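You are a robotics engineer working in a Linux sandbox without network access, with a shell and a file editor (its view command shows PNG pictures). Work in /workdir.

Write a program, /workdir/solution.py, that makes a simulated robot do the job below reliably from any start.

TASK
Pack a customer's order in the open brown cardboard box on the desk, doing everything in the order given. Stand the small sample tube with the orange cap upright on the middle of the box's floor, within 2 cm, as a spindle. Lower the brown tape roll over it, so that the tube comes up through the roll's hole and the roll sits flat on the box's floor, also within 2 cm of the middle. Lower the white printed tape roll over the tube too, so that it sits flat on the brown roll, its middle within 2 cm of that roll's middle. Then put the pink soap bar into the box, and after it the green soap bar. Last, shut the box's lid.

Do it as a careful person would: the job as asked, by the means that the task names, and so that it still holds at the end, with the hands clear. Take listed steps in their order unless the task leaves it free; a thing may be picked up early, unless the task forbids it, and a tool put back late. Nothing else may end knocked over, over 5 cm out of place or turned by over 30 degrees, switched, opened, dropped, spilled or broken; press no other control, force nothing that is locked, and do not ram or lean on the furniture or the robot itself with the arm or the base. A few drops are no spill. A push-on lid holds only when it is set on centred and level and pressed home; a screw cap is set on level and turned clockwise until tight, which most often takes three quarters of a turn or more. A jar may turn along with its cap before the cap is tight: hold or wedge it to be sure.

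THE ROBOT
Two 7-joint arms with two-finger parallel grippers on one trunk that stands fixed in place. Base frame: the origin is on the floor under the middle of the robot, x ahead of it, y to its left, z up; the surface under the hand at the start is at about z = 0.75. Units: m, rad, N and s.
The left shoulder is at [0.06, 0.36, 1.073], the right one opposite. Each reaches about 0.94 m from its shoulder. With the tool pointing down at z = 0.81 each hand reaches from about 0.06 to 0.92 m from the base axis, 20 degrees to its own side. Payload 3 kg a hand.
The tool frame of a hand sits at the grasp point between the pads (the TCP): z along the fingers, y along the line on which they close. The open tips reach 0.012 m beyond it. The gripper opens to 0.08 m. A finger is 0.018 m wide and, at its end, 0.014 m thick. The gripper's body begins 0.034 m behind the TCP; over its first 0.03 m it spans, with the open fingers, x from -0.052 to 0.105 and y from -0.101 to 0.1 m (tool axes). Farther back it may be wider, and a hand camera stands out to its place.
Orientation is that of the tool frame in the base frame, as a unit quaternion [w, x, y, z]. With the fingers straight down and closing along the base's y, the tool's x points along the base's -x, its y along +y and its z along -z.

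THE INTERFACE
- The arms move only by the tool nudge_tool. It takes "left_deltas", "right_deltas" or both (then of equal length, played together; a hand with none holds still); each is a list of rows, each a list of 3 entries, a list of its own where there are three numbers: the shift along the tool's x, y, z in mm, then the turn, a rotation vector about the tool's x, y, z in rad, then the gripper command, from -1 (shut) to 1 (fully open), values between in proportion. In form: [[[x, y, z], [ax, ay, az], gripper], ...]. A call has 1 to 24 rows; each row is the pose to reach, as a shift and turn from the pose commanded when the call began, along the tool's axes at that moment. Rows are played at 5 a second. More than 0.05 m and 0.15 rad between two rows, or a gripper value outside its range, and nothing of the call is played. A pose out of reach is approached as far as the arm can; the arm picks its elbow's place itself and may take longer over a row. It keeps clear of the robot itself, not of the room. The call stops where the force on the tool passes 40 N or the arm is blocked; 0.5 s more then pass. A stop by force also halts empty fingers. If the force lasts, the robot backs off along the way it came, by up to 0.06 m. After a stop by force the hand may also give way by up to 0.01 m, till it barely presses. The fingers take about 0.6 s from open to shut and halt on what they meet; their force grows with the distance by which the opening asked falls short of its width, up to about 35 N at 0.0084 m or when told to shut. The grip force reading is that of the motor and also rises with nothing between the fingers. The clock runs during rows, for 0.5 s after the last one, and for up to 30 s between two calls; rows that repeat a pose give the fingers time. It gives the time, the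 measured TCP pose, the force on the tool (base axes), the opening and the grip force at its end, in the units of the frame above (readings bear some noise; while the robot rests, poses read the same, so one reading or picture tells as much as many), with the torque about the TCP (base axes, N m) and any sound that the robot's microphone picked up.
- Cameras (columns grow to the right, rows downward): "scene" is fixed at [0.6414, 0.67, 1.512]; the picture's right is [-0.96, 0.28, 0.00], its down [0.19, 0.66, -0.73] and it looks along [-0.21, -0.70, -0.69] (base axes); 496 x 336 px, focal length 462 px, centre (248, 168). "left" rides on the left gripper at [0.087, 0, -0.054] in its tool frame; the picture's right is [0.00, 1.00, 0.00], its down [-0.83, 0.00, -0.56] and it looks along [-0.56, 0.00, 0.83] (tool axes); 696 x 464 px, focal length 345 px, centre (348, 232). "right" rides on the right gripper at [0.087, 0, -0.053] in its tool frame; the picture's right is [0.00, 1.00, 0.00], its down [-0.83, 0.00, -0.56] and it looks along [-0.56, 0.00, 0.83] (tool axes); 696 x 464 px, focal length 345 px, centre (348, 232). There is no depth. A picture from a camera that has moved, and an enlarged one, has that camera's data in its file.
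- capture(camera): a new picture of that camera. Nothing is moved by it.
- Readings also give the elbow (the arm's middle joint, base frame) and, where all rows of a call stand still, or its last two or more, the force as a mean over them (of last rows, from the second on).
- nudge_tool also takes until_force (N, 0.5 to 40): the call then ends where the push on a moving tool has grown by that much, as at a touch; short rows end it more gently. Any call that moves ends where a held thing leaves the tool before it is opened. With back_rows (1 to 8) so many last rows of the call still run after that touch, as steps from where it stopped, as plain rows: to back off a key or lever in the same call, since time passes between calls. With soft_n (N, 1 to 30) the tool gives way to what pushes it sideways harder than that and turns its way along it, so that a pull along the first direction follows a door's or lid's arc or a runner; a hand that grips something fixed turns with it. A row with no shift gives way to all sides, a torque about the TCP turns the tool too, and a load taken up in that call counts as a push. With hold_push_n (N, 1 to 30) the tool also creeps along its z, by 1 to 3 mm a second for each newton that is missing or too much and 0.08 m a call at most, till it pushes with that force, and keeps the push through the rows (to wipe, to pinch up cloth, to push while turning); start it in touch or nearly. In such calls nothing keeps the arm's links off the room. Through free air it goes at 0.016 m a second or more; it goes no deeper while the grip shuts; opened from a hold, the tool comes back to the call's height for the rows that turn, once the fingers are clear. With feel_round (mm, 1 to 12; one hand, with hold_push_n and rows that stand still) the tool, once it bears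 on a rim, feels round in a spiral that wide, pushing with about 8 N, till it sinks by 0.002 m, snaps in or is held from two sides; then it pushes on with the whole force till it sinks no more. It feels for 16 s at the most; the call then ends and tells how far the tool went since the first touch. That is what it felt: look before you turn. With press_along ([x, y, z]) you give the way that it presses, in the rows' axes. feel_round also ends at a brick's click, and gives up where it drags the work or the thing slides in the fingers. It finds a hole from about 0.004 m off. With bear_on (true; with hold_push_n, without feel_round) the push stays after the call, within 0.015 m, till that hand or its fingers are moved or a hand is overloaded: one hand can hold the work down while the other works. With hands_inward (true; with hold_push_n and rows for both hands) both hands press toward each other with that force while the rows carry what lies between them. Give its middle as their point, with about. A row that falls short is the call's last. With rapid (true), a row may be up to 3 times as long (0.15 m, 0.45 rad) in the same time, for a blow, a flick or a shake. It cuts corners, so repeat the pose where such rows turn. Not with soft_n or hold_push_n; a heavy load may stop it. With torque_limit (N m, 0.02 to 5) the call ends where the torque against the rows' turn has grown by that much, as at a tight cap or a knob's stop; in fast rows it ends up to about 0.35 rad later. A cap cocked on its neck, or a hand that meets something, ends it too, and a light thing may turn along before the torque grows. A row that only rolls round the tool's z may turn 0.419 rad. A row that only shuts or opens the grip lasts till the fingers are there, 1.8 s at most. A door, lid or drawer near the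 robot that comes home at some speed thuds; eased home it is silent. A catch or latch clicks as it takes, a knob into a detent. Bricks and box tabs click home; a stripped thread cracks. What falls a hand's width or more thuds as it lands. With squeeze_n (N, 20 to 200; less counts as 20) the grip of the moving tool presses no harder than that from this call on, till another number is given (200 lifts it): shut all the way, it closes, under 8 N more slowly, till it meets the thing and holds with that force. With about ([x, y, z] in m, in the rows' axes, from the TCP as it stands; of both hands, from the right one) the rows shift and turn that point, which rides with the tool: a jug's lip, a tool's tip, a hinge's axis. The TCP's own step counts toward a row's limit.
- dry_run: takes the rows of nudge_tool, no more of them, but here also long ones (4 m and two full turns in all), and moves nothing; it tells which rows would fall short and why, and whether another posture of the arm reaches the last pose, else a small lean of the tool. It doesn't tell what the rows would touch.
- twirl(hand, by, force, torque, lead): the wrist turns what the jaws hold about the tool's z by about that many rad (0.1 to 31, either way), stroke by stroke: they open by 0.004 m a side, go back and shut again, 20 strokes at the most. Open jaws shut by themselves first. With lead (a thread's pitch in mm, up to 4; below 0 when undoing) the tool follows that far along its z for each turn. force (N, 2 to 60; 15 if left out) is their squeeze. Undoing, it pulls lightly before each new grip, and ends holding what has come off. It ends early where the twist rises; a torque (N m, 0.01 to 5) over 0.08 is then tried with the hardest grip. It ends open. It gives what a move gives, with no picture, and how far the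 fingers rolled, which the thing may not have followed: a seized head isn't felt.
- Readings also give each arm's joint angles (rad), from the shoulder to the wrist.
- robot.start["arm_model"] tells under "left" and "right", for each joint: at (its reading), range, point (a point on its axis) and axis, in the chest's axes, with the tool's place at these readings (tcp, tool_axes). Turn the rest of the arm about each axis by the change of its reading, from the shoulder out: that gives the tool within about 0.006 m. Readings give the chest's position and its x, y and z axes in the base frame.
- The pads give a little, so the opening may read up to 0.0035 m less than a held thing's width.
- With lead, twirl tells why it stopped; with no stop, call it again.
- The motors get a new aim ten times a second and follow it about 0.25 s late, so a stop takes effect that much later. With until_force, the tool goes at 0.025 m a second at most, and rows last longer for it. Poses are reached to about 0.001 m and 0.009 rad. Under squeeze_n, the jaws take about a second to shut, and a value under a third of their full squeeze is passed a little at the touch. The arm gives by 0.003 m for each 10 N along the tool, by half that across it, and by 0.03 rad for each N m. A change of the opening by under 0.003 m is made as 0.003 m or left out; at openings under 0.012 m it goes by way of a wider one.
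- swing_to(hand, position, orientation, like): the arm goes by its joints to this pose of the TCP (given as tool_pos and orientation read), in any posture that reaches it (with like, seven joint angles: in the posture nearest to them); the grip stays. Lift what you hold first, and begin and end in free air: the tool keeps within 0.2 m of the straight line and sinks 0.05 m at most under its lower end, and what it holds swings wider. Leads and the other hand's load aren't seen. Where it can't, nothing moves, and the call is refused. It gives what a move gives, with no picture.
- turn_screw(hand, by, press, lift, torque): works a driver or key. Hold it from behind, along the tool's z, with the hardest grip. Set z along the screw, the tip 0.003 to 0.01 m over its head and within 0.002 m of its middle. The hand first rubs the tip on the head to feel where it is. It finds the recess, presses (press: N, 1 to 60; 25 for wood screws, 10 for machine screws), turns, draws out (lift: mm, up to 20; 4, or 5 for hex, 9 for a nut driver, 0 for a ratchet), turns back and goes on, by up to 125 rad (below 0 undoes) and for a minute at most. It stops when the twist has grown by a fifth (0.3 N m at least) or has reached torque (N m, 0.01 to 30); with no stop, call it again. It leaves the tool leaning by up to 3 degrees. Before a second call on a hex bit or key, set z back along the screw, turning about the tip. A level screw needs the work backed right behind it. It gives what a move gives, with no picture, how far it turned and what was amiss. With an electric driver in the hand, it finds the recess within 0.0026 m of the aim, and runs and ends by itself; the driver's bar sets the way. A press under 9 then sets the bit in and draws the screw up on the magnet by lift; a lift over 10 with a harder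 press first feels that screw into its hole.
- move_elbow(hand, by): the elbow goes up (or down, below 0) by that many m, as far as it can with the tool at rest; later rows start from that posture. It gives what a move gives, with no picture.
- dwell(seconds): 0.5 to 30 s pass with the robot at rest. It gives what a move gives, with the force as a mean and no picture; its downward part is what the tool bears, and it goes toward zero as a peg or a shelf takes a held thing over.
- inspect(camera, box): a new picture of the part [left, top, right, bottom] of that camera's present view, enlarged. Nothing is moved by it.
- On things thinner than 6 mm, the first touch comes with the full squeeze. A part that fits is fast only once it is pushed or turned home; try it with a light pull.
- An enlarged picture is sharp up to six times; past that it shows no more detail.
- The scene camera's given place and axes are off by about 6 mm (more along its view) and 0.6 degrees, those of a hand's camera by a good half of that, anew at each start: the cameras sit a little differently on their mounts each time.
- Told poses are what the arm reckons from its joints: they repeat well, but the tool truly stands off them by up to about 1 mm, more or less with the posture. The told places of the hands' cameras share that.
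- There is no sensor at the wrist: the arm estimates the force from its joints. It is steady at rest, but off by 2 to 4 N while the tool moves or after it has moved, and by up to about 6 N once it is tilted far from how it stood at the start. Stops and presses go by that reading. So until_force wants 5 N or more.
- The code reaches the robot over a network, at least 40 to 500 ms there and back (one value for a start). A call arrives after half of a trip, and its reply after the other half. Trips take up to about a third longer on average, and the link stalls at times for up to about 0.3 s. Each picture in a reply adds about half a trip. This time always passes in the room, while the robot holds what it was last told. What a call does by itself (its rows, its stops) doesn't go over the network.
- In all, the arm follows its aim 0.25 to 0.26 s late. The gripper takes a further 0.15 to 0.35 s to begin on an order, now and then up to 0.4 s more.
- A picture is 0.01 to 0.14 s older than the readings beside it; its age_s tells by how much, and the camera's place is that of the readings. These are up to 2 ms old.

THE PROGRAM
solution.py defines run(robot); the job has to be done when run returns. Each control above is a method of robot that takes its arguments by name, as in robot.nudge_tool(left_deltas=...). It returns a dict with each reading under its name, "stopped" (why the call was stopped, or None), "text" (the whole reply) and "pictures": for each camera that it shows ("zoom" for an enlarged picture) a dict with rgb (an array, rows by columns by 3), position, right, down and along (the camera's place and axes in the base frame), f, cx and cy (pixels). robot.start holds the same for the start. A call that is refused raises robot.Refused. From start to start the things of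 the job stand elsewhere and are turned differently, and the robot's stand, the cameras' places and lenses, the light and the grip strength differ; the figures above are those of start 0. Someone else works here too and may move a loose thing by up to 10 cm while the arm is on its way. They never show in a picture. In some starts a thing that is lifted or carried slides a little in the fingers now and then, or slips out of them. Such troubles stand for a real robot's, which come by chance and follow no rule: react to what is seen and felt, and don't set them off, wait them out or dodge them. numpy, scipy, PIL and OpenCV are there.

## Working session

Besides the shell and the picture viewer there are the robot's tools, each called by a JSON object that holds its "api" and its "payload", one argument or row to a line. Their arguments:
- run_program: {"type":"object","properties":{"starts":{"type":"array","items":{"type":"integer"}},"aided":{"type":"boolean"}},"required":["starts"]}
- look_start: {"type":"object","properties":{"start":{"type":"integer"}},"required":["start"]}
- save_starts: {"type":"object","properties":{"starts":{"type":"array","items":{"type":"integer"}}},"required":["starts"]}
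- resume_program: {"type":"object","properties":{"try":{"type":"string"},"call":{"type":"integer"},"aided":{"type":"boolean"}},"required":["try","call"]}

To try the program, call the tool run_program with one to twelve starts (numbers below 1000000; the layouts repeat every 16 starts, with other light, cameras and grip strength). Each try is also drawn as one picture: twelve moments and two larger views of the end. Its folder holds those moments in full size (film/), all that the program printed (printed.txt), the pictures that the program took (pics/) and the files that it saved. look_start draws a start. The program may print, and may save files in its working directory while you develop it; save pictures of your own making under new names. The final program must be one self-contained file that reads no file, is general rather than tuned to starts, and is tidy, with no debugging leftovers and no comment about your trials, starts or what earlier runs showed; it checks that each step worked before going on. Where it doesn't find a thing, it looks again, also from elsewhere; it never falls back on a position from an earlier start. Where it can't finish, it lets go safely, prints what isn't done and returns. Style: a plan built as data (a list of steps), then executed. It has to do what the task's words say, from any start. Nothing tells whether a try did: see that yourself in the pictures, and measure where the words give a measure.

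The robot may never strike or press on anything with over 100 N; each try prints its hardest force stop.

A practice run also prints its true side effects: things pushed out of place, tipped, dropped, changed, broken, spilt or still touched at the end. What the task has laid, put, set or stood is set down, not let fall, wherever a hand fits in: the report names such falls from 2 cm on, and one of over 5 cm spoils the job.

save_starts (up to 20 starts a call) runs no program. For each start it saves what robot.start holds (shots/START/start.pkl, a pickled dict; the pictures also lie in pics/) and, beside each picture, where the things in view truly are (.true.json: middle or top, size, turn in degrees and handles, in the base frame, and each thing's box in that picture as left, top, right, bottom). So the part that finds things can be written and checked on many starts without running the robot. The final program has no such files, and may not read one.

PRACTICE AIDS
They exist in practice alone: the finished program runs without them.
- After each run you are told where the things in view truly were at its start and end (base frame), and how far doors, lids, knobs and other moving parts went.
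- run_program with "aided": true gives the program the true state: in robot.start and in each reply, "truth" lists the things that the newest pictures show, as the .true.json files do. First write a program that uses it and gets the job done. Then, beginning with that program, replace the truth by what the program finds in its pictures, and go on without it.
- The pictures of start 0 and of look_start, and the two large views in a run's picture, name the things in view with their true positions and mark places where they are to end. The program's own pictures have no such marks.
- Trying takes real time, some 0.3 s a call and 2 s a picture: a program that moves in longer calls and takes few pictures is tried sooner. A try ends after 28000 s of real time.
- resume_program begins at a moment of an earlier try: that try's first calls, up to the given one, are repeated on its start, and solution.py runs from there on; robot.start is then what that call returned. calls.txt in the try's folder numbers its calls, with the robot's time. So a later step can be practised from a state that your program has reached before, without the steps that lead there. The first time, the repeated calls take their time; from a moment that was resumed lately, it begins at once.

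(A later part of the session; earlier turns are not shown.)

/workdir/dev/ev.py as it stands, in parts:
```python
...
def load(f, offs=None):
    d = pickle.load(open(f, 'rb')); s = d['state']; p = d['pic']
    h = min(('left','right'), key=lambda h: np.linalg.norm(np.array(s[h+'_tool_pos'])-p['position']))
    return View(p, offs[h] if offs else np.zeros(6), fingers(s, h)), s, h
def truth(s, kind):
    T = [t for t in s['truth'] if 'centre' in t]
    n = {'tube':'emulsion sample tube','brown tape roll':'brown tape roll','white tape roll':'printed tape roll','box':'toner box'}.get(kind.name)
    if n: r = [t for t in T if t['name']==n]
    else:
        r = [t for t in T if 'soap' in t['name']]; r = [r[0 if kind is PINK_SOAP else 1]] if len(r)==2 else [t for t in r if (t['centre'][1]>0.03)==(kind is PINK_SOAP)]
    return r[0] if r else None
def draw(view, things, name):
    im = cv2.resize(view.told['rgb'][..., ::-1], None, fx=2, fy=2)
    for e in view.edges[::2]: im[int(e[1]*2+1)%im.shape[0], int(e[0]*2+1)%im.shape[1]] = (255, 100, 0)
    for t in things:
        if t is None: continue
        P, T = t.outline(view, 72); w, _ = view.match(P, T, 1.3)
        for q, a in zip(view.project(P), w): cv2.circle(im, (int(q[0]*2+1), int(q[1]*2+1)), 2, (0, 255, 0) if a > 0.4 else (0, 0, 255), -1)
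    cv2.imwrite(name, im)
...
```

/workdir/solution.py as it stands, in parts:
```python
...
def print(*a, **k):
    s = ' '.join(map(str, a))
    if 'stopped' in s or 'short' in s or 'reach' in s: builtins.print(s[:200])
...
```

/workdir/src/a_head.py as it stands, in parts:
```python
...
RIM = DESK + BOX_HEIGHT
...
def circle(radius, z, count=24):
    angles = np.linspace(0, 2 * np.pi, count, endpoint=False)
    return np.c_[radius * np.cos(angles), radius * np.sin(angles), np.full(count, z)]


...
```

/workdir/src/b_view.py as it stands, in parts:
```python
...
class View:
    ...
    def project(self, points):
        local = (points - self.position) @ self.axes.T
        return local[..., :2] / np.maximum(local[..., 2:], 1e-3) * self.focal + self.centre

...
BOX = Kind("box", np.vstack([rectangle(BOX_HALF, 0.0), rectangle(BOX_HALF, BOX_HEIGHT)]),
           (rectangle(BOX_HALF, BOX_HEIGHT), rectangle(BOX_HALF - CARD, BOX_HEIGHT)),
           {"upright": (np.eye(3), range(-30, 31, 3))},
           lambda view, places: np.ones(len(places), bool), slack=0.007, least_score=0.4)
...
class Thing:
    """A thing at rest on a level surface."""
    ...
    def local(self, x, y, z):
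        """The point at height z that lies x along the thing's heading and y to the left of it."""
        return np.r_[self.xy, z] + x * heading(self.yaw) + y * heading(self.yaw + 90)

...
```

```bash
cd /workdir; cat src/b_view.py
```

```text
# ---------------------------------------------------------------- pictures

class View:
    """A picture with its camera, its edges, and the parts that the hand hides."""

    def __init__(self, picture, offset=np.zeros(6), hidden=()):
        self.told = picture
        self.focal = picture["f"]
        self.centre = np.array([picture["cx"], picture["cy"]]) - 0.5
        self.mount(offset)
        logs = np.log(picture["rgb"].astype(np.float32) + 10.0)
        red, green, blue = logs[..., 0], logs[..., 1], logs[..., 2]
        self.size = np.array(red.shape[::-1])
        # Desk, paper and card all lie on a line from grey to brown. Warmth runs along that
        # line; tint runs across it, from green to pink.
        self.warmth = cv2.GaussianBlur(red - blue, (0, 0), 2.0)
        self.tint = cv2.GaussianBlur(red - green - 0.75 * (green - blue), (0, 0), 2.5)
        self.clear = np.ones(red.shape, np.uint8)
        for points in hidden:
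            pixels = self.project(points[self.depth(points) > 0.02]).astype(np.int32)
            cv2.fillConvexPoly(self.clear, cv2.convexHull(pixels), 0)
        self.clear = cv2.erode(self.clear, np.ones((25, 25), np.uint8))
        self._find_edges([cv2.GaussianBlur(logs.mean(2), (0, 0), 0.9), 1.5 * self.warmth, 3.0 * self.tint])

    def mount(self, offset):
        """Correct the told camera by a shift and a turn along its own axes."""
        axes = np.array([self.told[key] for key in ("right", "down", "along")], float)
        self.position = np.asarray(self.told["position"]) + offset[:3] @ axes
        self.axes = Rotation.from_rotvec(offset[3:]).as_matrix().T @ axes

    def _find_edges(self, layers):
        slopes = [(cv2.Scharr(layer, cv2.CV_32F, 1, 0) / 32, cv2.Scharr(layer, cv2.CV_32F, 0, 1) / 32)
                  for layer in layers]
        cos2 = sum(gx * gx - gy * gy for gx, gy in slopes)
        sin2 = sum(2 * gx * gy for gx, gy in slopes)
        cos2, sin2 = cv2.GaussianBlur(cos2, (0, 0), 0.7), cv2.GaussianBlur(sin2, (0, 0), 0.7)
        strength = np.sqrt(np.hypot(cos2, sin2))
        angle = 0.5 * np.arctan2(sin2, cos2)
        nx, ny = np.cos(angle), np.sin(angle)
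        rows, columns = np.indices(strength.shape, dtype=np.float32)
        before, after = (cv2.remap(strength, columns + s * nx, rows + s * ny, cv2.INTER_LINEAR,
                                   borderMode=cv2.BORDER_REPLICATE) for s in (-1, 1))
        least = max(0.004, 2.0 * float(np.percentile(strength, 35)))
        ridge = (strength > before) & (strength >= after) & (strength > least) & (self.clear > 0)
        before, peak, after = before[ridge], strength[ridge], after[ridge]
        shift = 0.5 * (before - after) / (before - 2 * peak + after)
        self.normals = np.c_[nx[ridge], ny[ridge]]
        self.edges = np.c_[columns[ridge], rows[ridge]] + shift[:, None] * self.normals
        self.weights = np.r_[np.clip(peak / (2.0 * least), 0, 1), 0.0]
        self._trees = {}

    def depth(self, points):
        return (points - self.position) @ self.axes[2]

    def project(self, points):
        local = (points - self.position) @ self.axes.T
        return local[..., :2] / np.maximum(local[..., 2:], 1e-3) * self.focal + self.centre

    def _lookup(self, layer, pixels):
        index = np.clip(np.rint(pixels), 0, self.size - 1).astype(int)
        return layer[index[..., 1], index[..., 0]]

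    def sample(self, layer, points):
        return self._lookup(layer, self.project(points))

    def shows(self, points):
        pixels = self.project(points)
        inside = ((pixels > 3) & (pixels < self.size - 4)).all(-1)
        return inside & (self._lookup(self.clear, pixels) > 0)

    def match(self, points, tangents, slack):
        """For each point of an outline: how well an edge bears it out (0 to 1), and which edge.

        slack is the miss, in pixels, that still counts; the edge's direction counts too."""
        slack = 1.3 ** np.rint(np.log(slack) / np.log(1.3))

        def keys(pixels, normals):
            nx, ny = normals[..., 0], normals[..., 1]
            return np.concatenate([pixels / slack, 1.6 * np.stack([nx * nx - ny * ny, 2 * nx * ny], -1)], -1)

        if slack not in self._trees:
            self._trees[slack] = cKDTree(keys(self.edges, self.normals), balanced_tree=False)
        pixels = self.project(points)
        way = self.project(points + 1e-3 * tangents) - pixels
        way /= np.linalg.norm(way, axis=-1, keepdims=True) + 1e-9
        miss, index = self._trees[slack].query(keys(pixels, way[..., ::-1] * [1, -1]), distance_upper_bound=2.5)
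        return np.exp(-0.5 * miss ** 2) * self.weights[index] * self.shows(points), index

    def support(self, points, tangents, slack):
        """The share of an outline that edges bear out; an outline mostly unseen scores low."""
        seen = np.maximum(self.shows(points).sum(-1), 0.5 * points.shape[-2])
        return self.match(points, tangents, slack)[0].sum(-1) / seen

    def misses(self, points, index):
        return ((self.project(points) - self.edges[index]) * self.normals[index]).sum(-1)


# ---------------------------------------------------------------- things

def is_orange(view, places):
    warmth = view.sample(view.warmth, places[:, None] + circle(0.005, 0.0, 4))
    around = view.sample(view.warmth, places[:, None] + circle(0.024, 0.0, 12))
    return (warmth.min(1) > 0.4) & (warmth.mean(1) > np.percentile(around, 20, axis=1) + 0.05)


def ring_warmth(view, places):
    return np.median(view.sample(view.warmth, places[:, None] + circle(0.048, 0.0, 12)), axis=1)


def tint_contrast(view, places):
    inner = view.sample(view.tint, places[:, None] + circle(0.008, 0.0, 6)).mean(1)
    return inner - np.median(view.sample(view.tint, places[:, None] + circle(0.06, 0.0, 16)), axis=1)


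@dataclass(frozen=True, eq=False)
class Kind:
    """What a thing looks like, in its own frame."""
    name: str
    hull: np.ndarray  # points whose convex hull is the thing
    loops: tuple  # sharp edges round its top face
    rests: dict  # how it may rest: name -> (turn, yaws to try)
    colour: object  # (view, points on its top) -> whether the colour fits there
    slack: float = 0.004  # coarseness of the search
    least_score: float = 0.5


def tube_kind():
    top, foot = CAP_LENGTH / 2, CAP_LENGTH / 2 - TUBE_LENGTH
    hull = np.vstack([circle(TUBE_RADIUS, top), circle(TUBE_RADIUS, -top), circle(TUBE_RADIUS - 0.001, foot)])
    rests = {"upright": (np.eye(3), [0]), "lying": (turn("y", 90), range(0, 360, 6))}
    return Kind("tube", hull, (circle(TUBE_RADIUS - 0.0003, top),), rests, is_orange)


def roll_kind(name, colour):
    top = ROLL_HEIGHT / 2
    hull = np.vstack([circle(ROLL_RADIUS, top), circle(ROLL_RADIUS, -top)])
    loops = tuple(circle(radius, top, 48) for radius in (ROLL_RADIUS - 0.0003, CORE_RADIUS, HOLE_RADIUS))
    return Kind(name, hull, loops, {"upright": (np.eye(3), [0])}, colour, least_score=0.4)


def soap_kind(name, colour):
    yaws = range(0, 180, 9)
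    rests = {"lying": (np.eye(3), yaws), "on edge": (turn("x", 90), yaws), "upright": (turn("y", -90), yaws)}
    return Kind(name, rounded_bar(SOAP_HALF), (), rests, colour, least_score=0.4)


TUBE = tube_kind()
BROWN_ROLL = roll_kind("brown tape roll", lambda view, places: ring_warmth(view, places) > 0.34)
WHITE_ROLL = roll_kind("white tape roll", lambda view, places: ring_warmth(view, places) <= 0.34)
PINK_SOAP = soap_kind("pink soap bar", lambda view, places: tint_contrast(view, places) > 0.025)
GREEN_SOAP = soap_kind("green soap bar", lambda view, places: tint_contrast(view, places) < -0.04)
BOX = Kind("box", np.vstack([rectangle(BOX_HALF, 0.0), rectangle(BOX_HALF, BOX_HEIGHT)]),
           (rectangle(BOX_HALF, BOX_HEIGHT), rectangle(BOX_HALF - CARD, BOX_HEIGHT)),
           {"upright": (np.eye(3), range(-30, 31, 3))},
           lambda view, places: np.ones(len(places), bool), slack=0.007, least_score=0.4)


@dataclass(frozen=True, eq=False)
class Thing:
    """A thing at rest on a level surface."""
    kind: Kind
    rest: str
    xy: np.ndarray
    yaw: float
    level: float = DESK
    score: float = 0.0

    @property
    def axes(self):
        return turn("z", self.yaw) @ self.kind.rests[self.rest][0]

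    @property
    def position(self):
        return np.r_[self.xy, self.level - (self.kind.hull @ self.kind.rests[self.rest][0][2]).min()]

    @property
    def hull(self):
        return self.kind.hull @ self.axes.T + self.position

    def local(self, x, y, z):
        """The point at height z that lies x along the thing's heading and y to the left of it."""
        return np.r_[self.xy, z] + x * heading(self.yaw) + y * heading(self.yaw + 90)

    def outline(self, view, count):
        """Points and tangents of the edges that the thing shows to a camera."""
        axes, position = self.axes, self.position
        lines = []
        if axes[2, 2] > 0.9:
            for loop in self.kind.loops:
                loop = loop @ axes.T + position
                lines.append(along_loop(loop, loop, count))
        if self.kind is not BOX:
            hull = self.kind.hull @ axes.T + position
            pixels = view.project(hull).astype(np.float32)
            ring = cv2.convexHull(pixels, returnPoints=False)[:, 0]
            lines.append(along_loop(hull[ring], pixels[ring], count))
        return tuple(np.vstack(part) for part in zip(*lines))


def pixel_size(view, thing):
    return max(view.depth(np.r_[thing.xy, thing.hull[:, 2].max()]), 0.05) / view.focal


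def refine(view, thing):
    """Slide and turn a thing until its outline lies on the picture's edges, and score it."""
    fine = max(1.2, 0.0007 / pixel_size(view, thing))
    turns = len(thing.kind.rests[thing.rest][1]) > 1
    for slack in np.geomspace(max(0.6 * thing.kind.slack / pixel_size(view, thing), fine), fine, 7):
        points, tangents = thing.outline(view, 72)
        weights, index = view.match(points, tangents, slack)
        used = weights > 0.05
        if used.sum() < 12:
            return replace(thing, score=0.0)
        points, index, root = points[used], index[used], np.sqrt(weights[used])
        misses = view.misses(points, index)
        swing = np.cross(UP, points - thing.position) * 10.0 * turns
        slopes = np.stack([view.misses(points + 1e-4 * way, index) - misses
                           for way in (heading(0), heading(90), swing)], 1) * root[:, None] / 1e-4
        step = np.linalg.solve(slopes.T @ slopes + 1e5 * np.eye(3), -slopes.T @ (misses * root))
        thing = replace(thing, xy=thing.xy + step[:2], yaw=thing.yaw + np.degrees(10.0 * step[2]))
    return replace(thing, score=float(view.support(*thing.outline(view, 72), fine)))


def search(view, kind, middle, reach, level=DESK, rests=None):
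    """The best fit of a kind of thing within reach of a point, or None."""
    step = 1.3 * kind.slack
    ticks = np.arange(-round(reach / step), round(reach / step) + 1) * step
    cells = np.stack(np.meshgrid(ticks, ticks), -1).reshape(-1, 2)
    cells = cells[np.linalg.norm(cells, axis=1) <= reach] + np.asarray(middle)[:2]
    fits = []
    for rest in rests or kind.rests:
        top = Thing(kind, rest, np.zeros(2), 0.0, level).hull[:, 2].max()
        places = np.c_[cells, np.full(len(cells), top)]
        places = places[view.shows(places) | (kind is BOX)]
        places = places[kind.colour(view, places), :2] if len(places) else cells[:0]
        tiles, member = np.unique(np.floor(places / (8 * step)), axis=0, return_inverse=True)
        guesses = []
        for tile in range(len(tiles)):
            group = places[member.ravel() == tile]
            shifts = np.c_[group - group.mean(0), np.zeros(len(group))]
            for yaw in kind.rests[rest][1]:
                thing = Thing(kind, rest, group.mean(0), yaw, level)
                points, tangents = thing.outline(view, 24)
                scores = view.support(points + shifts[:, None], tangents, kind.slack / pixel_size(view, thing))
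                guesses += [replace(thing, xy=group[i], score=scores[i]) for i in np.argsort(-scores)[:2]]
        fits += [refine(view, guess) for guess in sorted(guesses, key=lambda guess: -guess.score)[:10]]
    fits = [fit for fit in fits if kind.colour(view, np.r_[fit.xy, fit.hull[:, 2].max()][None])[0]]
    return max(fits, key=lambda fit: fit.score, default=None)


def calibrate(views, boxes):
    """How a hand's camera truly sits, and where the box is, from views at different yaws."""
    spread = np.r_[[0.004] * 3, [0.007] * 3]
    guess = np.r_[np.zeros(6), boxes[0].xy, boxes[0].yaw]
    for slack in (2.0, 1.5, 1.2):
        matches = []
        for view, box in zip(views, boxes):
            points, tangents = box.outline(view, 150)
            weights, index = view.match(points, tangents, slack)
            matches.append(((points[weights > 0.2] - box.position) @ box.axes, index[weights > 0.2]))

        def misses(values):
            parts = [values[:6] / spread]
            for view, (local, index) in zip(views, matches):
                view.mount(values[:6])
                parts.append(view.misses(local @ turn("z", values[8]).T + np.r_[values[6:8], DESK], index))
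            return np.concatenate(parts)

        guess = least_squares(misses, guess, loss="soft_l1", x_scale=np.r_[spread, 0.004, 0.004, 1.0]).x
        misses(guess)
        boxes = [replace(boxes[0], xy=guess[6:8], yaw=guess[8])] * len(views)
    return guess[:6], [refine(view, boxes[0]) for view in views]
```

```bash
cd /workdir; cat dev/ev.py dev/ev1.py dev/lib1.py
```

```text
import pickle, glob, sys, time, os
exec(open('/workdir/src/a_head.py').read()+open('/workdir/src/b_view.py').read())
np.set_printoptions(precision=1, suppress=True, linewidth=200)
def q2R(q): return Rotation.from_quat([q[1], q[2], q[3], q[0]]).as_matrix()
def fingers(s, h):
    p, R, w = np.array(s[h+'_tool_pos']), q2R(s[h+'_orientation']), s[h+'_grip_width']/2
    out = []
    for side in (1, -1):
        out.append(np.array([[x, side*(w+y), z] for x in (-0.0105, 0.0105) for y, z in ((0, 0.012), (0.015, 0.012), (0.026, -0.02), (0.026, -0.034), (0, -0.034))]) @ R.T + p)
    return out
def load(f, offs=None):
    d = pickle.load(open(f, 'rb')); s = d['state']; p = d['pic']
    h = min(('left','right'), key=lambda h: np.linalg.norm(np.array(s[h+'_tool_pos'])-p['position']))
    return View(p, offs[h] if offs else np.zeros(6), fingers(s, h)), s, h
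def truth(s, kind):
    T = [t for t in s['truth'] if 'centre' in t]
    n = {'tube':'emulsion sample tube','brown tape roll':'brown tape roll','white tape roll':'printed tape roll','box':'toner box'}.get(kind.name)
    if n: r = [t for t in T if t['name']==n]
    else:
        r = [t for t in T if 'soap' in t['name']]; r = [r[0 if kind is PINK_SOAP else 1]] if len(r)==2 else [t for t in r if (t['centre'][1]>0.03)==(kind is PINK_SOAP)]
    return r[0] if r else None
def draw(view, things, name):
    im = cv2.resize(view.told['rgb'][..., ::-1], None, fx=2, fy=2)
    for e in view.edges[::2]: im[int(e[1]*2+1)%im.shape[0], int(e[0]*2+1)%im.shape[1]] = (255, 100, 0)
    for t in things:
        if t is None: continue
        P, T = t.outline(view, 72); w, _ = view.match(P, T, 1.3)
        for q, a in zip(view.project(P), w): cv2.circle(im, (int(q[0]*2+1), int(q[1]*2+1)), 2, (0, 255, 0) if a > 0.4 else (0, 0, 255), -1)
    cv2.imwrite(name, im)
def desc(f, s, kind):
    t = truth(s, kind)
    if f is None: return 'None'
    if t is None: return f'{f.rest} s={f.score:.2f} (no truth)'
    dy = (f.yaw-(t['yaw']-(90 if kind is BOX else 0))+90) % 180-90
    return f"{f.rest[:3]} s={f.score:.2f} {(f.xy-t['centre'][:2])*1000}" + (f' {dy:.1f}' if kind in (BOX, PINK_SOAP, GREEN_SOAP) else '')
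exec(open('/workdir/dev/ev.py').read())
allo = {}
for d in sorted(glob.glob('/workdir/runs/007*')):
    offs = {}
    for h in ('right', 'left'):
        t0 = time.process_time()
        vs = [load(f'{d}/d_box_{h[0]}{i}.pkl') for i in (1, 2)]
        b0 = search(vs[0][0], BOX, [0.35, -0.05], 0.2); b1 = search(vs[1][0], BOX, b0.xy, 0.03)
        off, bs = calibrate([v[0] for v in vs], [b0, b1]); offs[h] = off
        print(d[-2:], h[0], desc(b0, vs[0][1], BOX), '|', desc(b1, vs[0][1], BOX), '| off', off*1000, desc(bs[0], vs[0][1], BOX), '%.2f'%bs[1].score, 't %.1f'%(time.process_time()-t0))
    allo[d] = offs
pickle.dump(allo, open('/workdir/dev/offs.pkl', 'wb'))
import numpy as np, cv2, pickle, time
np.set_printoptions(suppress=True, linewidth=200)
from scipy.spatial.transform import Rotation as Rot
DOWN = np.diag([-1.0, 1.0, -1.0])
def ori(yaw=0, tilt=0, roll=0):
    return Rot.from_euler('z', yaw, degrees=True).as_matrix() @ DOWN @ Rot.from_euler('YX', [tilt, roll], degrees=True).as_matrix()
def q2R(q): return Rot.from_quat([q[1], q[2], q[3], q[0]]).as_matrix()
CAM = np.array([0.087, 0, -0.054])
SH = {'left': np.array([0.06, 0.36]), 'right': np.array([0.06, -0.36])}
def az(h, p): d = np.array(p[:2])-SH[h]; return np.degrees(np.arctan2(d[1], d[0]))
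def wrap(a, c=0, per=360): return (a-c+per/2) % per - per/2 + c
def u(yaw): return np.array([np.cos(np.radians(yaw)), np.sin(np.radians(yaw)), 0])
class Rig:
    def __init__(s, robot):
        s.r = robot; s.last = dict(robot.start); s.grip = {h: min(1, s.last[h+'_grip_width']/0.04-1) for h in ('left','right')}
    def pose(s, h): return np.array(s.last[h+'_tool_pos']), q2R(s.last[h+'_orientation'])
    def six(s, h):
        p, R = s.pose(h)
        y, t, r = Rot.from_matrix(R @ np.eye(3)).as_euler('ZYX', degrees=True) if False else (0,0,0)
        a = Rot.from_matrix(DOWN @ R).as_euler('ZYX', degrees=True)
        yaw = wrap(-a[0], az(h, p) + (45 if h == 'right' else -45))
        return np.array([*p, yaw, a[1], a[2]])
    def call(s, name, **kw):
        t0 = time.time(); o = getattr(s.r, name)(**kw)
        if 'left_tool_pos' in o or 'right_tool_pos' in o: s.last.update(o)
        s.dt = time.time()-t0
        return o
    def path(s, h, ways, step, turn):
        a = s.six(h); out = []
        for b in ways:
            b = np.array(list(b)+[0]*(6-len(b)), float)
            n = max(1, int(np.ceil(max(np.linalg.norm(b[:3]-a[:3])/step, np.radians(np.linalg.norm(b[3:]-a[3:]))/turn))))
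            out += [a+(b-a)*k/n for k in range(1, n+1)]; a = b
        return out
    def rows(s, h, path):
        p0, R0 = s.pose(h)
        return [[(R0.T@(w[:3]-p0)*1000).tolist(), Rot.from_matrix(R0.T@ori(*w[3:])).as_rotvec().tolist(), s.grip[h]] for w in path]
    def go(s, h, *ways, step=0.04, turn=0.135, **kw):
        path = s.path(h, ways, step, turn)
        n = int(np.ceil(len(path)/22)); 
        for part in np.array_split(np.array(path), n):
            o = s.call('nudge_tool', **{h+'_deltas': s.rows(h, part)}, **kw)
            if o['stopped']: break
        q = s.six(h)
        print(h[0], 'go', np.round(path[-1],3), 'err', np.round((q-path[-1])*[1e3,1e3,1e3,1,1,1],1), 'F', o[h+'_force'], 'w', o[h+'_grip_width'], 'q', np.round(o[h+'_joint angles'],1), (o['stopped'] or '')[:70], 't', o['t'])
        extra = [l for l in o['text'].split('\n') if not l.startswith(('left_','right_','chest','t:')) and 'joints allow' not in l and not l.startswith(('stopped','stops so'))]
        if extra: print('    ', extra)
        return o
    def jaws(s, h, w, **kw):
        s.grip[h] = float(np.clip(w/0.04-1, -1, 1))
        o = s.call('nudge_tool', **{h+'_deltas': [[[0,0,0],[0,0,0],s.grip[h]]]}, **kw)
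        print(h[0], 'jaws', w, '->', o[h+'_grip_width'], o[h+'_gripper_force'], 'F', o[h+'_force'], (o['stopped'] or '')[:70], 't', o['t'])
        return o
    def snap(s, cam, name, box=None):
        o = s.call('capture', camera=cam) if box is None else s.call('inspect', camera=cam, box=box)
        p = o['pictures'][cam if box is None else 'zoom']
        s.last['truth'] = o.get('truth', s.last.get('truth'))
        pickle.dump({'pic': p, 'state': {k: v for k, v in s.last.items() if k not in ('pictures',)}}, open(name+'.pkl', 'wb'))
        cv2.imwrite(name+'.png', p['rgb'][..., ::-1])
        return p
    def find(s, name): return [t for t in s.last['truth'] if t['name']==name and 'centre' in t]
    def show(s, name):
        for t in s.find(name): print('   TRUTH', name, {k: t[k] for k in ('centre','yaw','tilt','now') if k in t})
```

```bash
cd /workdir; cat dev/t1.py dev/t2.py dev/t3.py; python3 - <<'E'
import pickle
d=pickle.load(open('runs/007_start19/d_box_l1.pkl','rb'))
for t in d['state']['truth']: print(t)
print({k:v for k,v in d['pic'].items() if k!='rgb'})
E
```

```text
def run(robot):
    g = Rig(robot)
    box = g.find('toner box')[0]; B = np.array(box['centre']); by = box['yaw']-90
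    g.go('left', [0.5, 0.40, 1.15, 0, 0])
    h = 'right'
    c = g.find('emulsion sample tube')[0]['centre']
    g.jaws(h, 0.06, squeeze_n=25)
    g.go(h, [c[0], c[1], 0.88, by, 15]); g.snap(h, 'a_tube_above')
    g.go(h, [c[0], c[1], 0.815, by, 15], step=0.02)
    g.jaws(h, 0)
    g.go(h, [c[0], c[1], 0.96, by, 15]); g.snap(h, 'a_tube_held')
    g.go(h, [B[0], B[1], 0.96, by, 15], [B[0], B[1], 0.83, by, 15]); g.snap(h, 'a_tube_box')
    g.go(h, [B[0], B[1], 0.815, by, 15], step=0.004, until_force=5)
    g.jaws(h, 0.05)
    g.go(h, [B[0], B[1], 0.95, by, 15]); g.snap(h, 'a_tube_done'); g.show('emulsion sample tube')
    c = g.find('brown tape roll')[0]['centre']
    g.jaws(h, 0.02, squeeze_n=200)
    g.go(h, [c[0], c[1], 0.95, by, 15], [c[0], c[1], 0.83, by, 15])
    g.go(h, [c[0], c[1], 0.797, by, 15], step=0.02)
    g.jaws(h, 0.06)
    g.go(h, [c[0], c[1], 0.93, by, 15], [B[0], B[1], 0.93, by, 15]); g.snap(h, 'a_roll_above'); g.show('brown tape roll')
    g.go(h, [B[0], B[1], 0.875, by, 15]); g.snap(h, 'a_roll_mid')
    g.go(h, [B[0], B[1], 0.81, by, 15], step=0.015)
    g.go(h, [B[0], B[1], 0.797, by, 15], step=0.004, until_force=6); g.snap(h, 'a_roll_down')
    g.jaws(h, 0.037)
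    g.go(h, [B[0], B[1], 0.95, by, 15]); g.snap(h, 'a_roll_done'); g.show('emulsion sample tube'); g.show('brown tape roll')
    g.go(h, [0.45, -0.33, 1.1, 0, 0])
    h = 'left'
    c = g.find('printed tape roll')[0]['centre']
    g.jaws(h, 0.02)
    g.go(h, [c[0], c[1], 0.83, by, 15]); g.snap(h, 'a_white_above')
    g.go(h, [c[0], c[1], 0.797, by, 15], step=0.02)
    g.jaws(h, 0.06)
    g.go(h, [c[0], c[1], 0.93, by, 15], [B[0], B[1], 0.93, by, 15]); g.snap(h, 'a_white_box')
    g.go(h, [B[0], B[1], 0.86, by, 15], step=0.02)
    g.go(h, [B[0], B[1], 0.845, by, 15], step=0.004, until_force=6)
    g.jaws(h, 0.035)
    g.go(h, [B[0], B[1], 0.97, by, 15]); g.snap(h, 'a_white_done'); g.show('emulsion sample tube'); g.show('printed tape roll')
    soaps = sorted(g.find('unstamped soap bar'), key=lambda t: -t['centre'][1])
    for h, t, S, side in (('left', soaps[0], [0.56, 0.25], 1), ('right', soaps[1], [0.59, -0.05], -1)):
        c = np.array(t['centre']); yaw = wrap(t['yaw'], az(h, c) - 60*side, 180)
        G = c + u(yaw)*0.026
        g.jaws(h, 0.08)
        g.go(h, [G[0], G[1], 0.97, yaw, 0], [G[0], G[1], 0.84, yaw, 0]); g.snap(h, f'a_soap_{h}_above')
        g.go(h, [G[0], G[1], 0.766, yaw, 0], step=0.02)
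        g.jaws(h, 0)
        sy = az(h, S) - 90*side
        g.go(h, [G[0], G[1], 0.80, yaw, 0], [*S, 0.80, sy, 0], [*S, 0.775, sy, 0])
        g.go(h, [*S, 0.766, sy, 0], step=0.01)
        g.jaws(h, 0.07)
        g.go(h, [*S, 0.768, sy, 42]); g.snap(h, f'a_soap_{h}_45')
        g.jaws(h, 0)
        g.go(h, [*S, 0.80, sy, 42], [*S, 0.83, sy, -20], [*S, 0.83, sy, -48]); g.snap(h, f'a_soap_{h}_m45'); g.show('unstamped soap bar')
        g.go(h, [*S, 0.808, sy, -48], step=0.004, until_force=5)
        g.jaws(h, 0.07)
        S2 = np.array([*S, 0]) - u(sy)*0.006
        g.go(h, [*S2[:2], 0.825, sy, 0]); g.snap(h, f'a_soap_{h}_stand'); g.show('unstamped soap bar')
        g.jaws(h, 0)
        P = B + u(by+90)*0.098*side + u(by)*0.018
        g.go(h, [*S2[:2], 0.97, sy, 0], [*P[:2], 0.97, by-90*side, 0]); g.snap(h, f'a_soap_{h}_box')
        g.go(h, [*P[:2], 0.845, by-90*side, 0], step=0.025)
        g.go(h, [*P[:2], 0.825, by-90*side, 0], step=0.004, until_force=5); g.snap('scene', f'a_soap_{h}_in'); g.show('unstamped soap bar')
        g.jaws(h, 0.06)
        g.go(h, [*P[:2], 0.97, by-90*side, 0]); g.snap(h, f'a_soap_{h}_done'); g.show('unstamped soap bar')
        g.go(h, [0.45, 0.35*side, 1.1, 0, 0])
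def run(robot):
    g = Rig(robot)
    box = g.find('toner box')[0]; B = np.array(box['centre']); by = box['yaw']-90
    g.go('right', [0.45, -0.42, 1.0, -60, 0], [0.35, -0.46, 0.97, 60, -40])
    h = 'left'
    g.jaws(h, 0)
    H = B - u(by)*0.085; H[2] = 0.863
    def arc(a, r, back, y):
        a = np.radians(a); d = u(by)*np.cos(a)+np.array([0,0,np.sin(a)]); n = -u(by)*np.sin(a)+np.array([0,0,np.cos(a)])
        return H + d*r + n*back + u(by+90)*y
    g.go(h, [0.33, -0.05, 1.1, 0, 0]); g.snap(h, 'b4')
    p = arc(120, 0.178, 0.022, 0.0)
    g.go(h, [0.35, 0.1, 1.12, -90, 0])
    g.go(h, [*p[:2], 1.10, -178, 0]); g.snap(h, 'b5'); g.snap('right', 'b6')
    o = g.go(h, [*p, -178, 0], until_force=6); g.show('toner box lid')
    if o['stopped']: return
    for a, r in ((110, 0.172), (100, 0.17), (90, 0.168), (80, 0.165), (60, 0.16), (40, 0.155)):
        g.go(h, [*arc(a, r, 0.013, 0.0), -178, 0], step=0.015); g.snap('right', f'c{a}'); g.show('toner box lid'); g.show('toner box')
    g.go(h, [*arc(50, 0.17, 0.04, 0.0), -178, 0]); g.snap('scene', 'b7'); g.show('toner box lid')
    for a, r in ((25, 0.155), (12, 0.155), (5, 0.155)):
        g.go(h, [*arc(a, r, 0.016, 0.0), -178, 0], step=0.015); g.snap('right', f'c{a}'); g.show('toner box lid'); g.show('toner box')
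    g.go(h, [*arc(0, 0.155, 0.005, 0.0), -178, 0], step=0.004, until_force=12); g.snap('right', 'c0'); g.show('toner box lid')
    g.go(h, [*arc(0, 0.155, 0.1, 0.0), -178, 0]); g.call('dwell', seconds=2); g.snap('right', 'cend'); g.snap('left', 'b8'); g.show('toner box lid'); g.show('toner box')
def run(robot):
    g = Rig(robot)
    import builtins
    def cam(h, c, yaw, tilt):
        p = np.array(c) - ori(yaw, tilt) @ CAM
        g.go(h, [*p, yaw, tilt], [*p, yaw, tilt], step=0.048, turn=0.145)
    def hover(h, p, yaw, tilt, name):
        w = g.six(h)
        g.go(h, [*w[:2], max(w[2], 0.92), *w[3:5]], [*p[:2], 0.92, yaw, tilt], [*p, yaw, tilt], [*p, yaw, tilt], step=0.048, turn=0.145); g.snap(h, name)
    g.go('left', [0.45, 0.42, 1.15, 0, 0], step=0.048)
    h = 'right'
    cam(h, [0.33, -0.08, 1.17], 110, 25); g.snap(h, 'd_box_r2')
    cam(h, [0.33, -0.08, 1.17], 0, 30); g.snap(h, 'd_box_r1')
    cam(h, [0.56, 0.0, 1.10], 0, 25); g.snap(h, 'd_over_r')
    soaps = sorted(g.find('unstamped soap bar'), key=lambda t: -t['centre'][1])
    c = np.array(soaps[1]['centre']); yaw = wrap(soaps[1]['yaw'], az(h, c)+60, 180); G = c+u(yaw)*0.026
    hover(h, [G[0], G[1], 0.85], yaw, 0, 'd_green')
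    c = g.find('emulsion sample tube')[0]['centre']; hover(h, [c[0], c[1], 0.895], 0, 15, 'd_tube')
    c = g.find('brown tape roll')[0]['centre']; hover(h, [c[0], c[1], 0.88], 0, 15, 'd_brown')
    w = g.six(h); g.go(h, [*w[:2], 1.0, *w[3:5]], [0.45, -0.40, 1.15, 0, 0], step=0.048)
    h = 'left'
    cam(h, [0.33, -0.08, 1.17], -110, 25); g.snap(h, 'd_box_l2')
    cam(h, [0.33, -0.08, 1.17], 0, 30); g.snap(h, 'd_box_l1')
    cam(h, [0.56, 0.17, 1.12], 0, 25); g.snap(h, 'd_over_l')
    c = g.find('printed tape roll')[0]['centre']; hover(h, [c[0], c[1], 0.88], 0, 15, 'd_white')
    c = np.array(soaps[0]['centre']); yaw = wrap(soaps[0]['yaw'], az(h, c)-60, 180); G = c+u(yaw)*0.026
    hover(h, [G[0], G[1], 0.85], yaw, 0, 'd_pink')
{'name': 'emulsion sample tube', 'centre': [0.623, 0.071, 0.788], 'size': [0.029, 0.029, 0.075], 'yaw': -80.0, 'tilt': 1, 'foot_top_z': [0.75, 0.825]}
{'name': 'toner box', 'top': [0.313, -0.032, 0.754], 'size': [0.27, 0.156], 'yaw': 90.0}
{'name': 'brown tape roll', 'centre': [0.508, -0.048, 0.774], 'size': [0.116, 0.116, 0.048], 'yaw': 173.0, 'tilt': 0, 'foot_top_z': [0.75, 0.798]}
{'name': 'printed tape roll', 'centre': [0.516, 0.296, 0.774], 'size': [0.116, 0.116, 0.048], 'yaw': -20.0, 'tilt': 0, 'foot_top_z': [0.75, 0.798]}
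{'name': 'unstamped soap bar', 'centre': [0.722, 0.086, 0.762], 'size': [0.076, 0.052, 0.024], 'yaw': 122.0, 'tilt': 0, 'foot_top_z': [0.75, 0.774]}
{'name': 'toner box', 'centre': [0.313, -0.032, 0.806], 'size': [0.284, 0.17, 0.113], 'yaw': 90.0, 'tilt': 0, 'foot_top_z': [0.75, 0.863]}
{'name': 'unstamped soap bar', 'centre': [0.701, -0.094, 0.762], 'size': [0.076, 0.052, 0.024], 'yaw': 179.0, 'tilt': 0, 'foot_top_z': [0.75, 0.774]}
{'name': 'toner box lid', 'centre': [0.182, -0.032, 0.94], 'handles': [[0.134, 0.047, 1.023]], 'moves': 'turns', 'axis': [0.0, -1.0, 0.0], 'pivot': [0.228, -0.032, 0.863], 'now': 120.0, 'shut_open': [0.0, 130.0]}
{'name': 'wrapping paper offcut', 'centre': [0.6, -0.012, 0.75], 'corners': [[0.443, -0.082, 0.75], [0.741, -0.111, 0.75], [0.757, 0.059, 0.75], [0.459, 0.087, 0.75]], 'top_z': 0.751, 'own_corners': [[0.741, -0.111, 0.75], [0.757, 0.059, 0.75], [0.459, 0.087, 0.75], [0.443, -0.082, 0.75]], 'lies_open': 1.0}
{'position': array([ 0.3311, -0.0797,  1.1694]), 'right': array([0.0036, 1.    , 0.0056]), 'down': array([ 0.9973, -0.0039,  0.0728]), 'along': array([ 0.0729,  0.0052, -0.9973]), 'f': 344.8, 'cx': 348.0, 'cy': 232.0, 'age_s': 0.134}
```

```bash
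cd /workdir; cat > /tmp/d1.py <<'E'
exec(open('/workdir/dev/ev.py').read())
for n in ('l1','l2','r1','r2'):
    v,s,h=load(f'runs/007_start19/d_box_{n}.pkl')
    t=truth(s,BOX)
    b=Thing(BOX,'upright',np.array(t['centre'][:2]),t['yaw']-90)
    draw(v,[b],f'/tmp/b_{n}.png')
E
python3 /tmp/d1.py
```

```text
(no output)
```

View /tmp/b_l1.png

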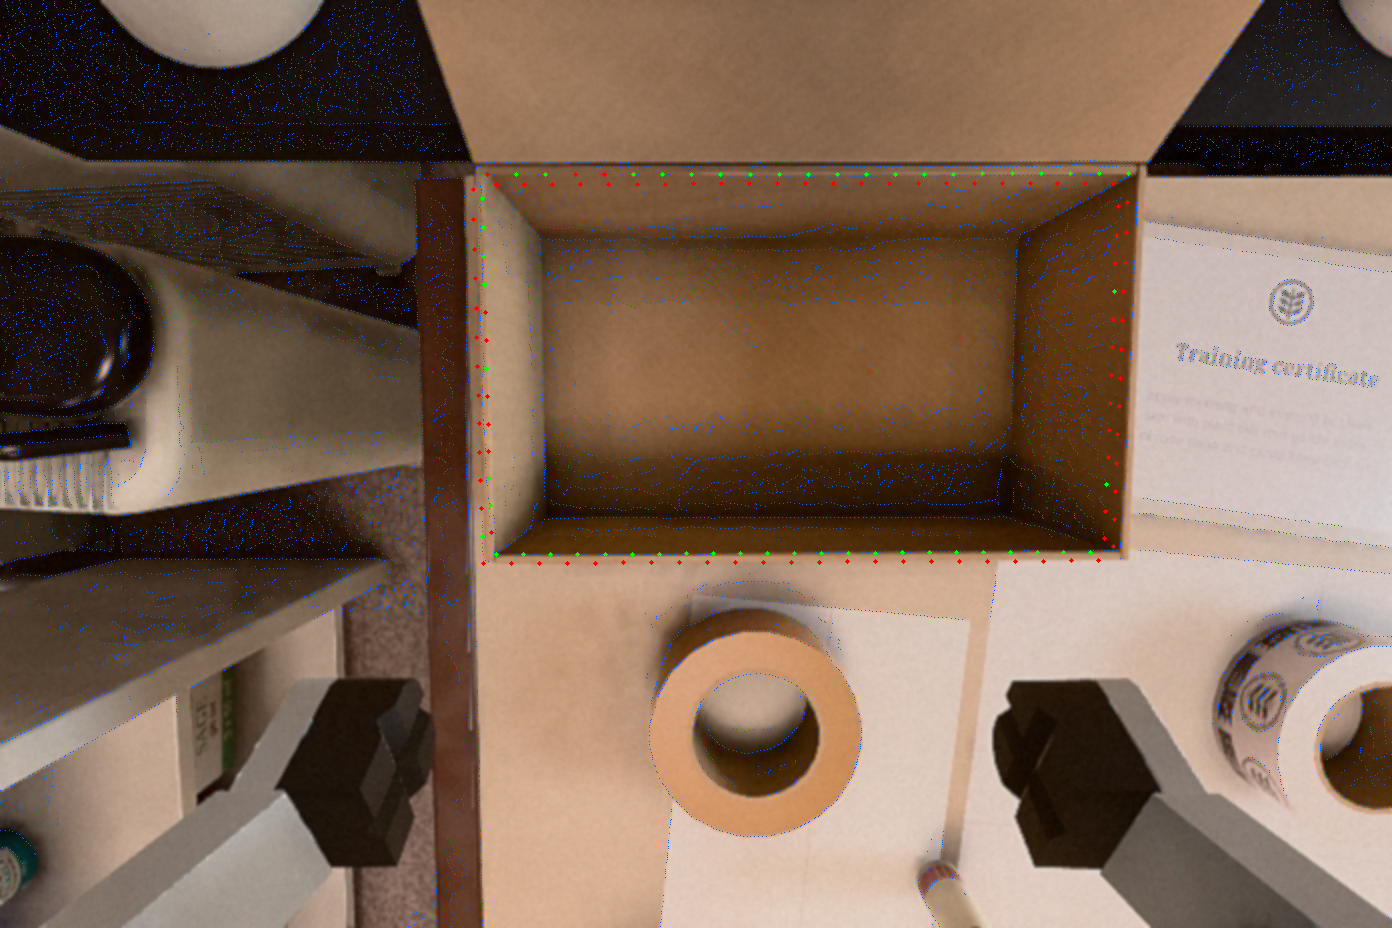

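```bash
cd /workdir; cat > /tmp/d2.py <<'E'
exec(open('/workdir/dev/ev.py').read())
tiles=[]
for st,n in ((19,'l1'),(21,'r1'),(29,'r2')):
    v,s,h=load(f'runs/007_start{st}/d_box_{n}.pkl')
    t=truth(s,BOX)
    b=Thing(BOX,'upright',np.array(t['centre'][:2]),t['yaw']-90)
    row=[]
    for sx,sy in ((1,1),(1,-1),(-1,1),(-1,-1)):
        c=v.project(b.local(sx*0.085,sy*0.142,RIM)); x,y=np.rint(c).astype(int)
        im=cv2.copyMakeBorder(v.told['rgb'][...,::-1],40,40,40,40,0)[y+10:y+70,x+10:x+70]
        im=cv2.resize(im,None,fx=6,fy=6,interpolation=cv2.INTER_CUBIC)
        for ins in (0,0.004):
            q=(v.project(b.local(sx*(0.085-ins),sy*(0.142-ins),RIM))-[x-30,y-30]+0.5)*6
            cv2.circle(im,tuple(q.astype(int).tolist()),2,(0,0,255),-1)
        row.append(im)
    tiles.append(np.hstack(row))
cv2.imwrite('/tmp/z.png',np.vstack(tiles))
E
python3 /tmp/d2.py
```

```text
Traceback (most recent call last):
  File "/tmp/d2.py", line 11, in <module>
    im=cv2.resize(im,None,fx=6,fy=6,interpolation=cv2.INTER_CUBIC)
cv2.error: OpenCV(4.12.0) /io/opencv/modules/imgproc/src/resize.cpp:4208: error: (-215:Assertion failed) !ssize.empty() in function 'resize'
```

View /tmp/z.png

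```text
The path /tmp/z.png does not exist. Please provide a valid path.
```

```bash
cd /workdir; sed -i "s/((19,'l1'),(21,'r1'),(29,'r2'))/((19,'l1'),(21,'r1'),(29,'r1'))/" /tmp/d2.py; python3 /tmp/d2.py
```

```text
(no output)
```

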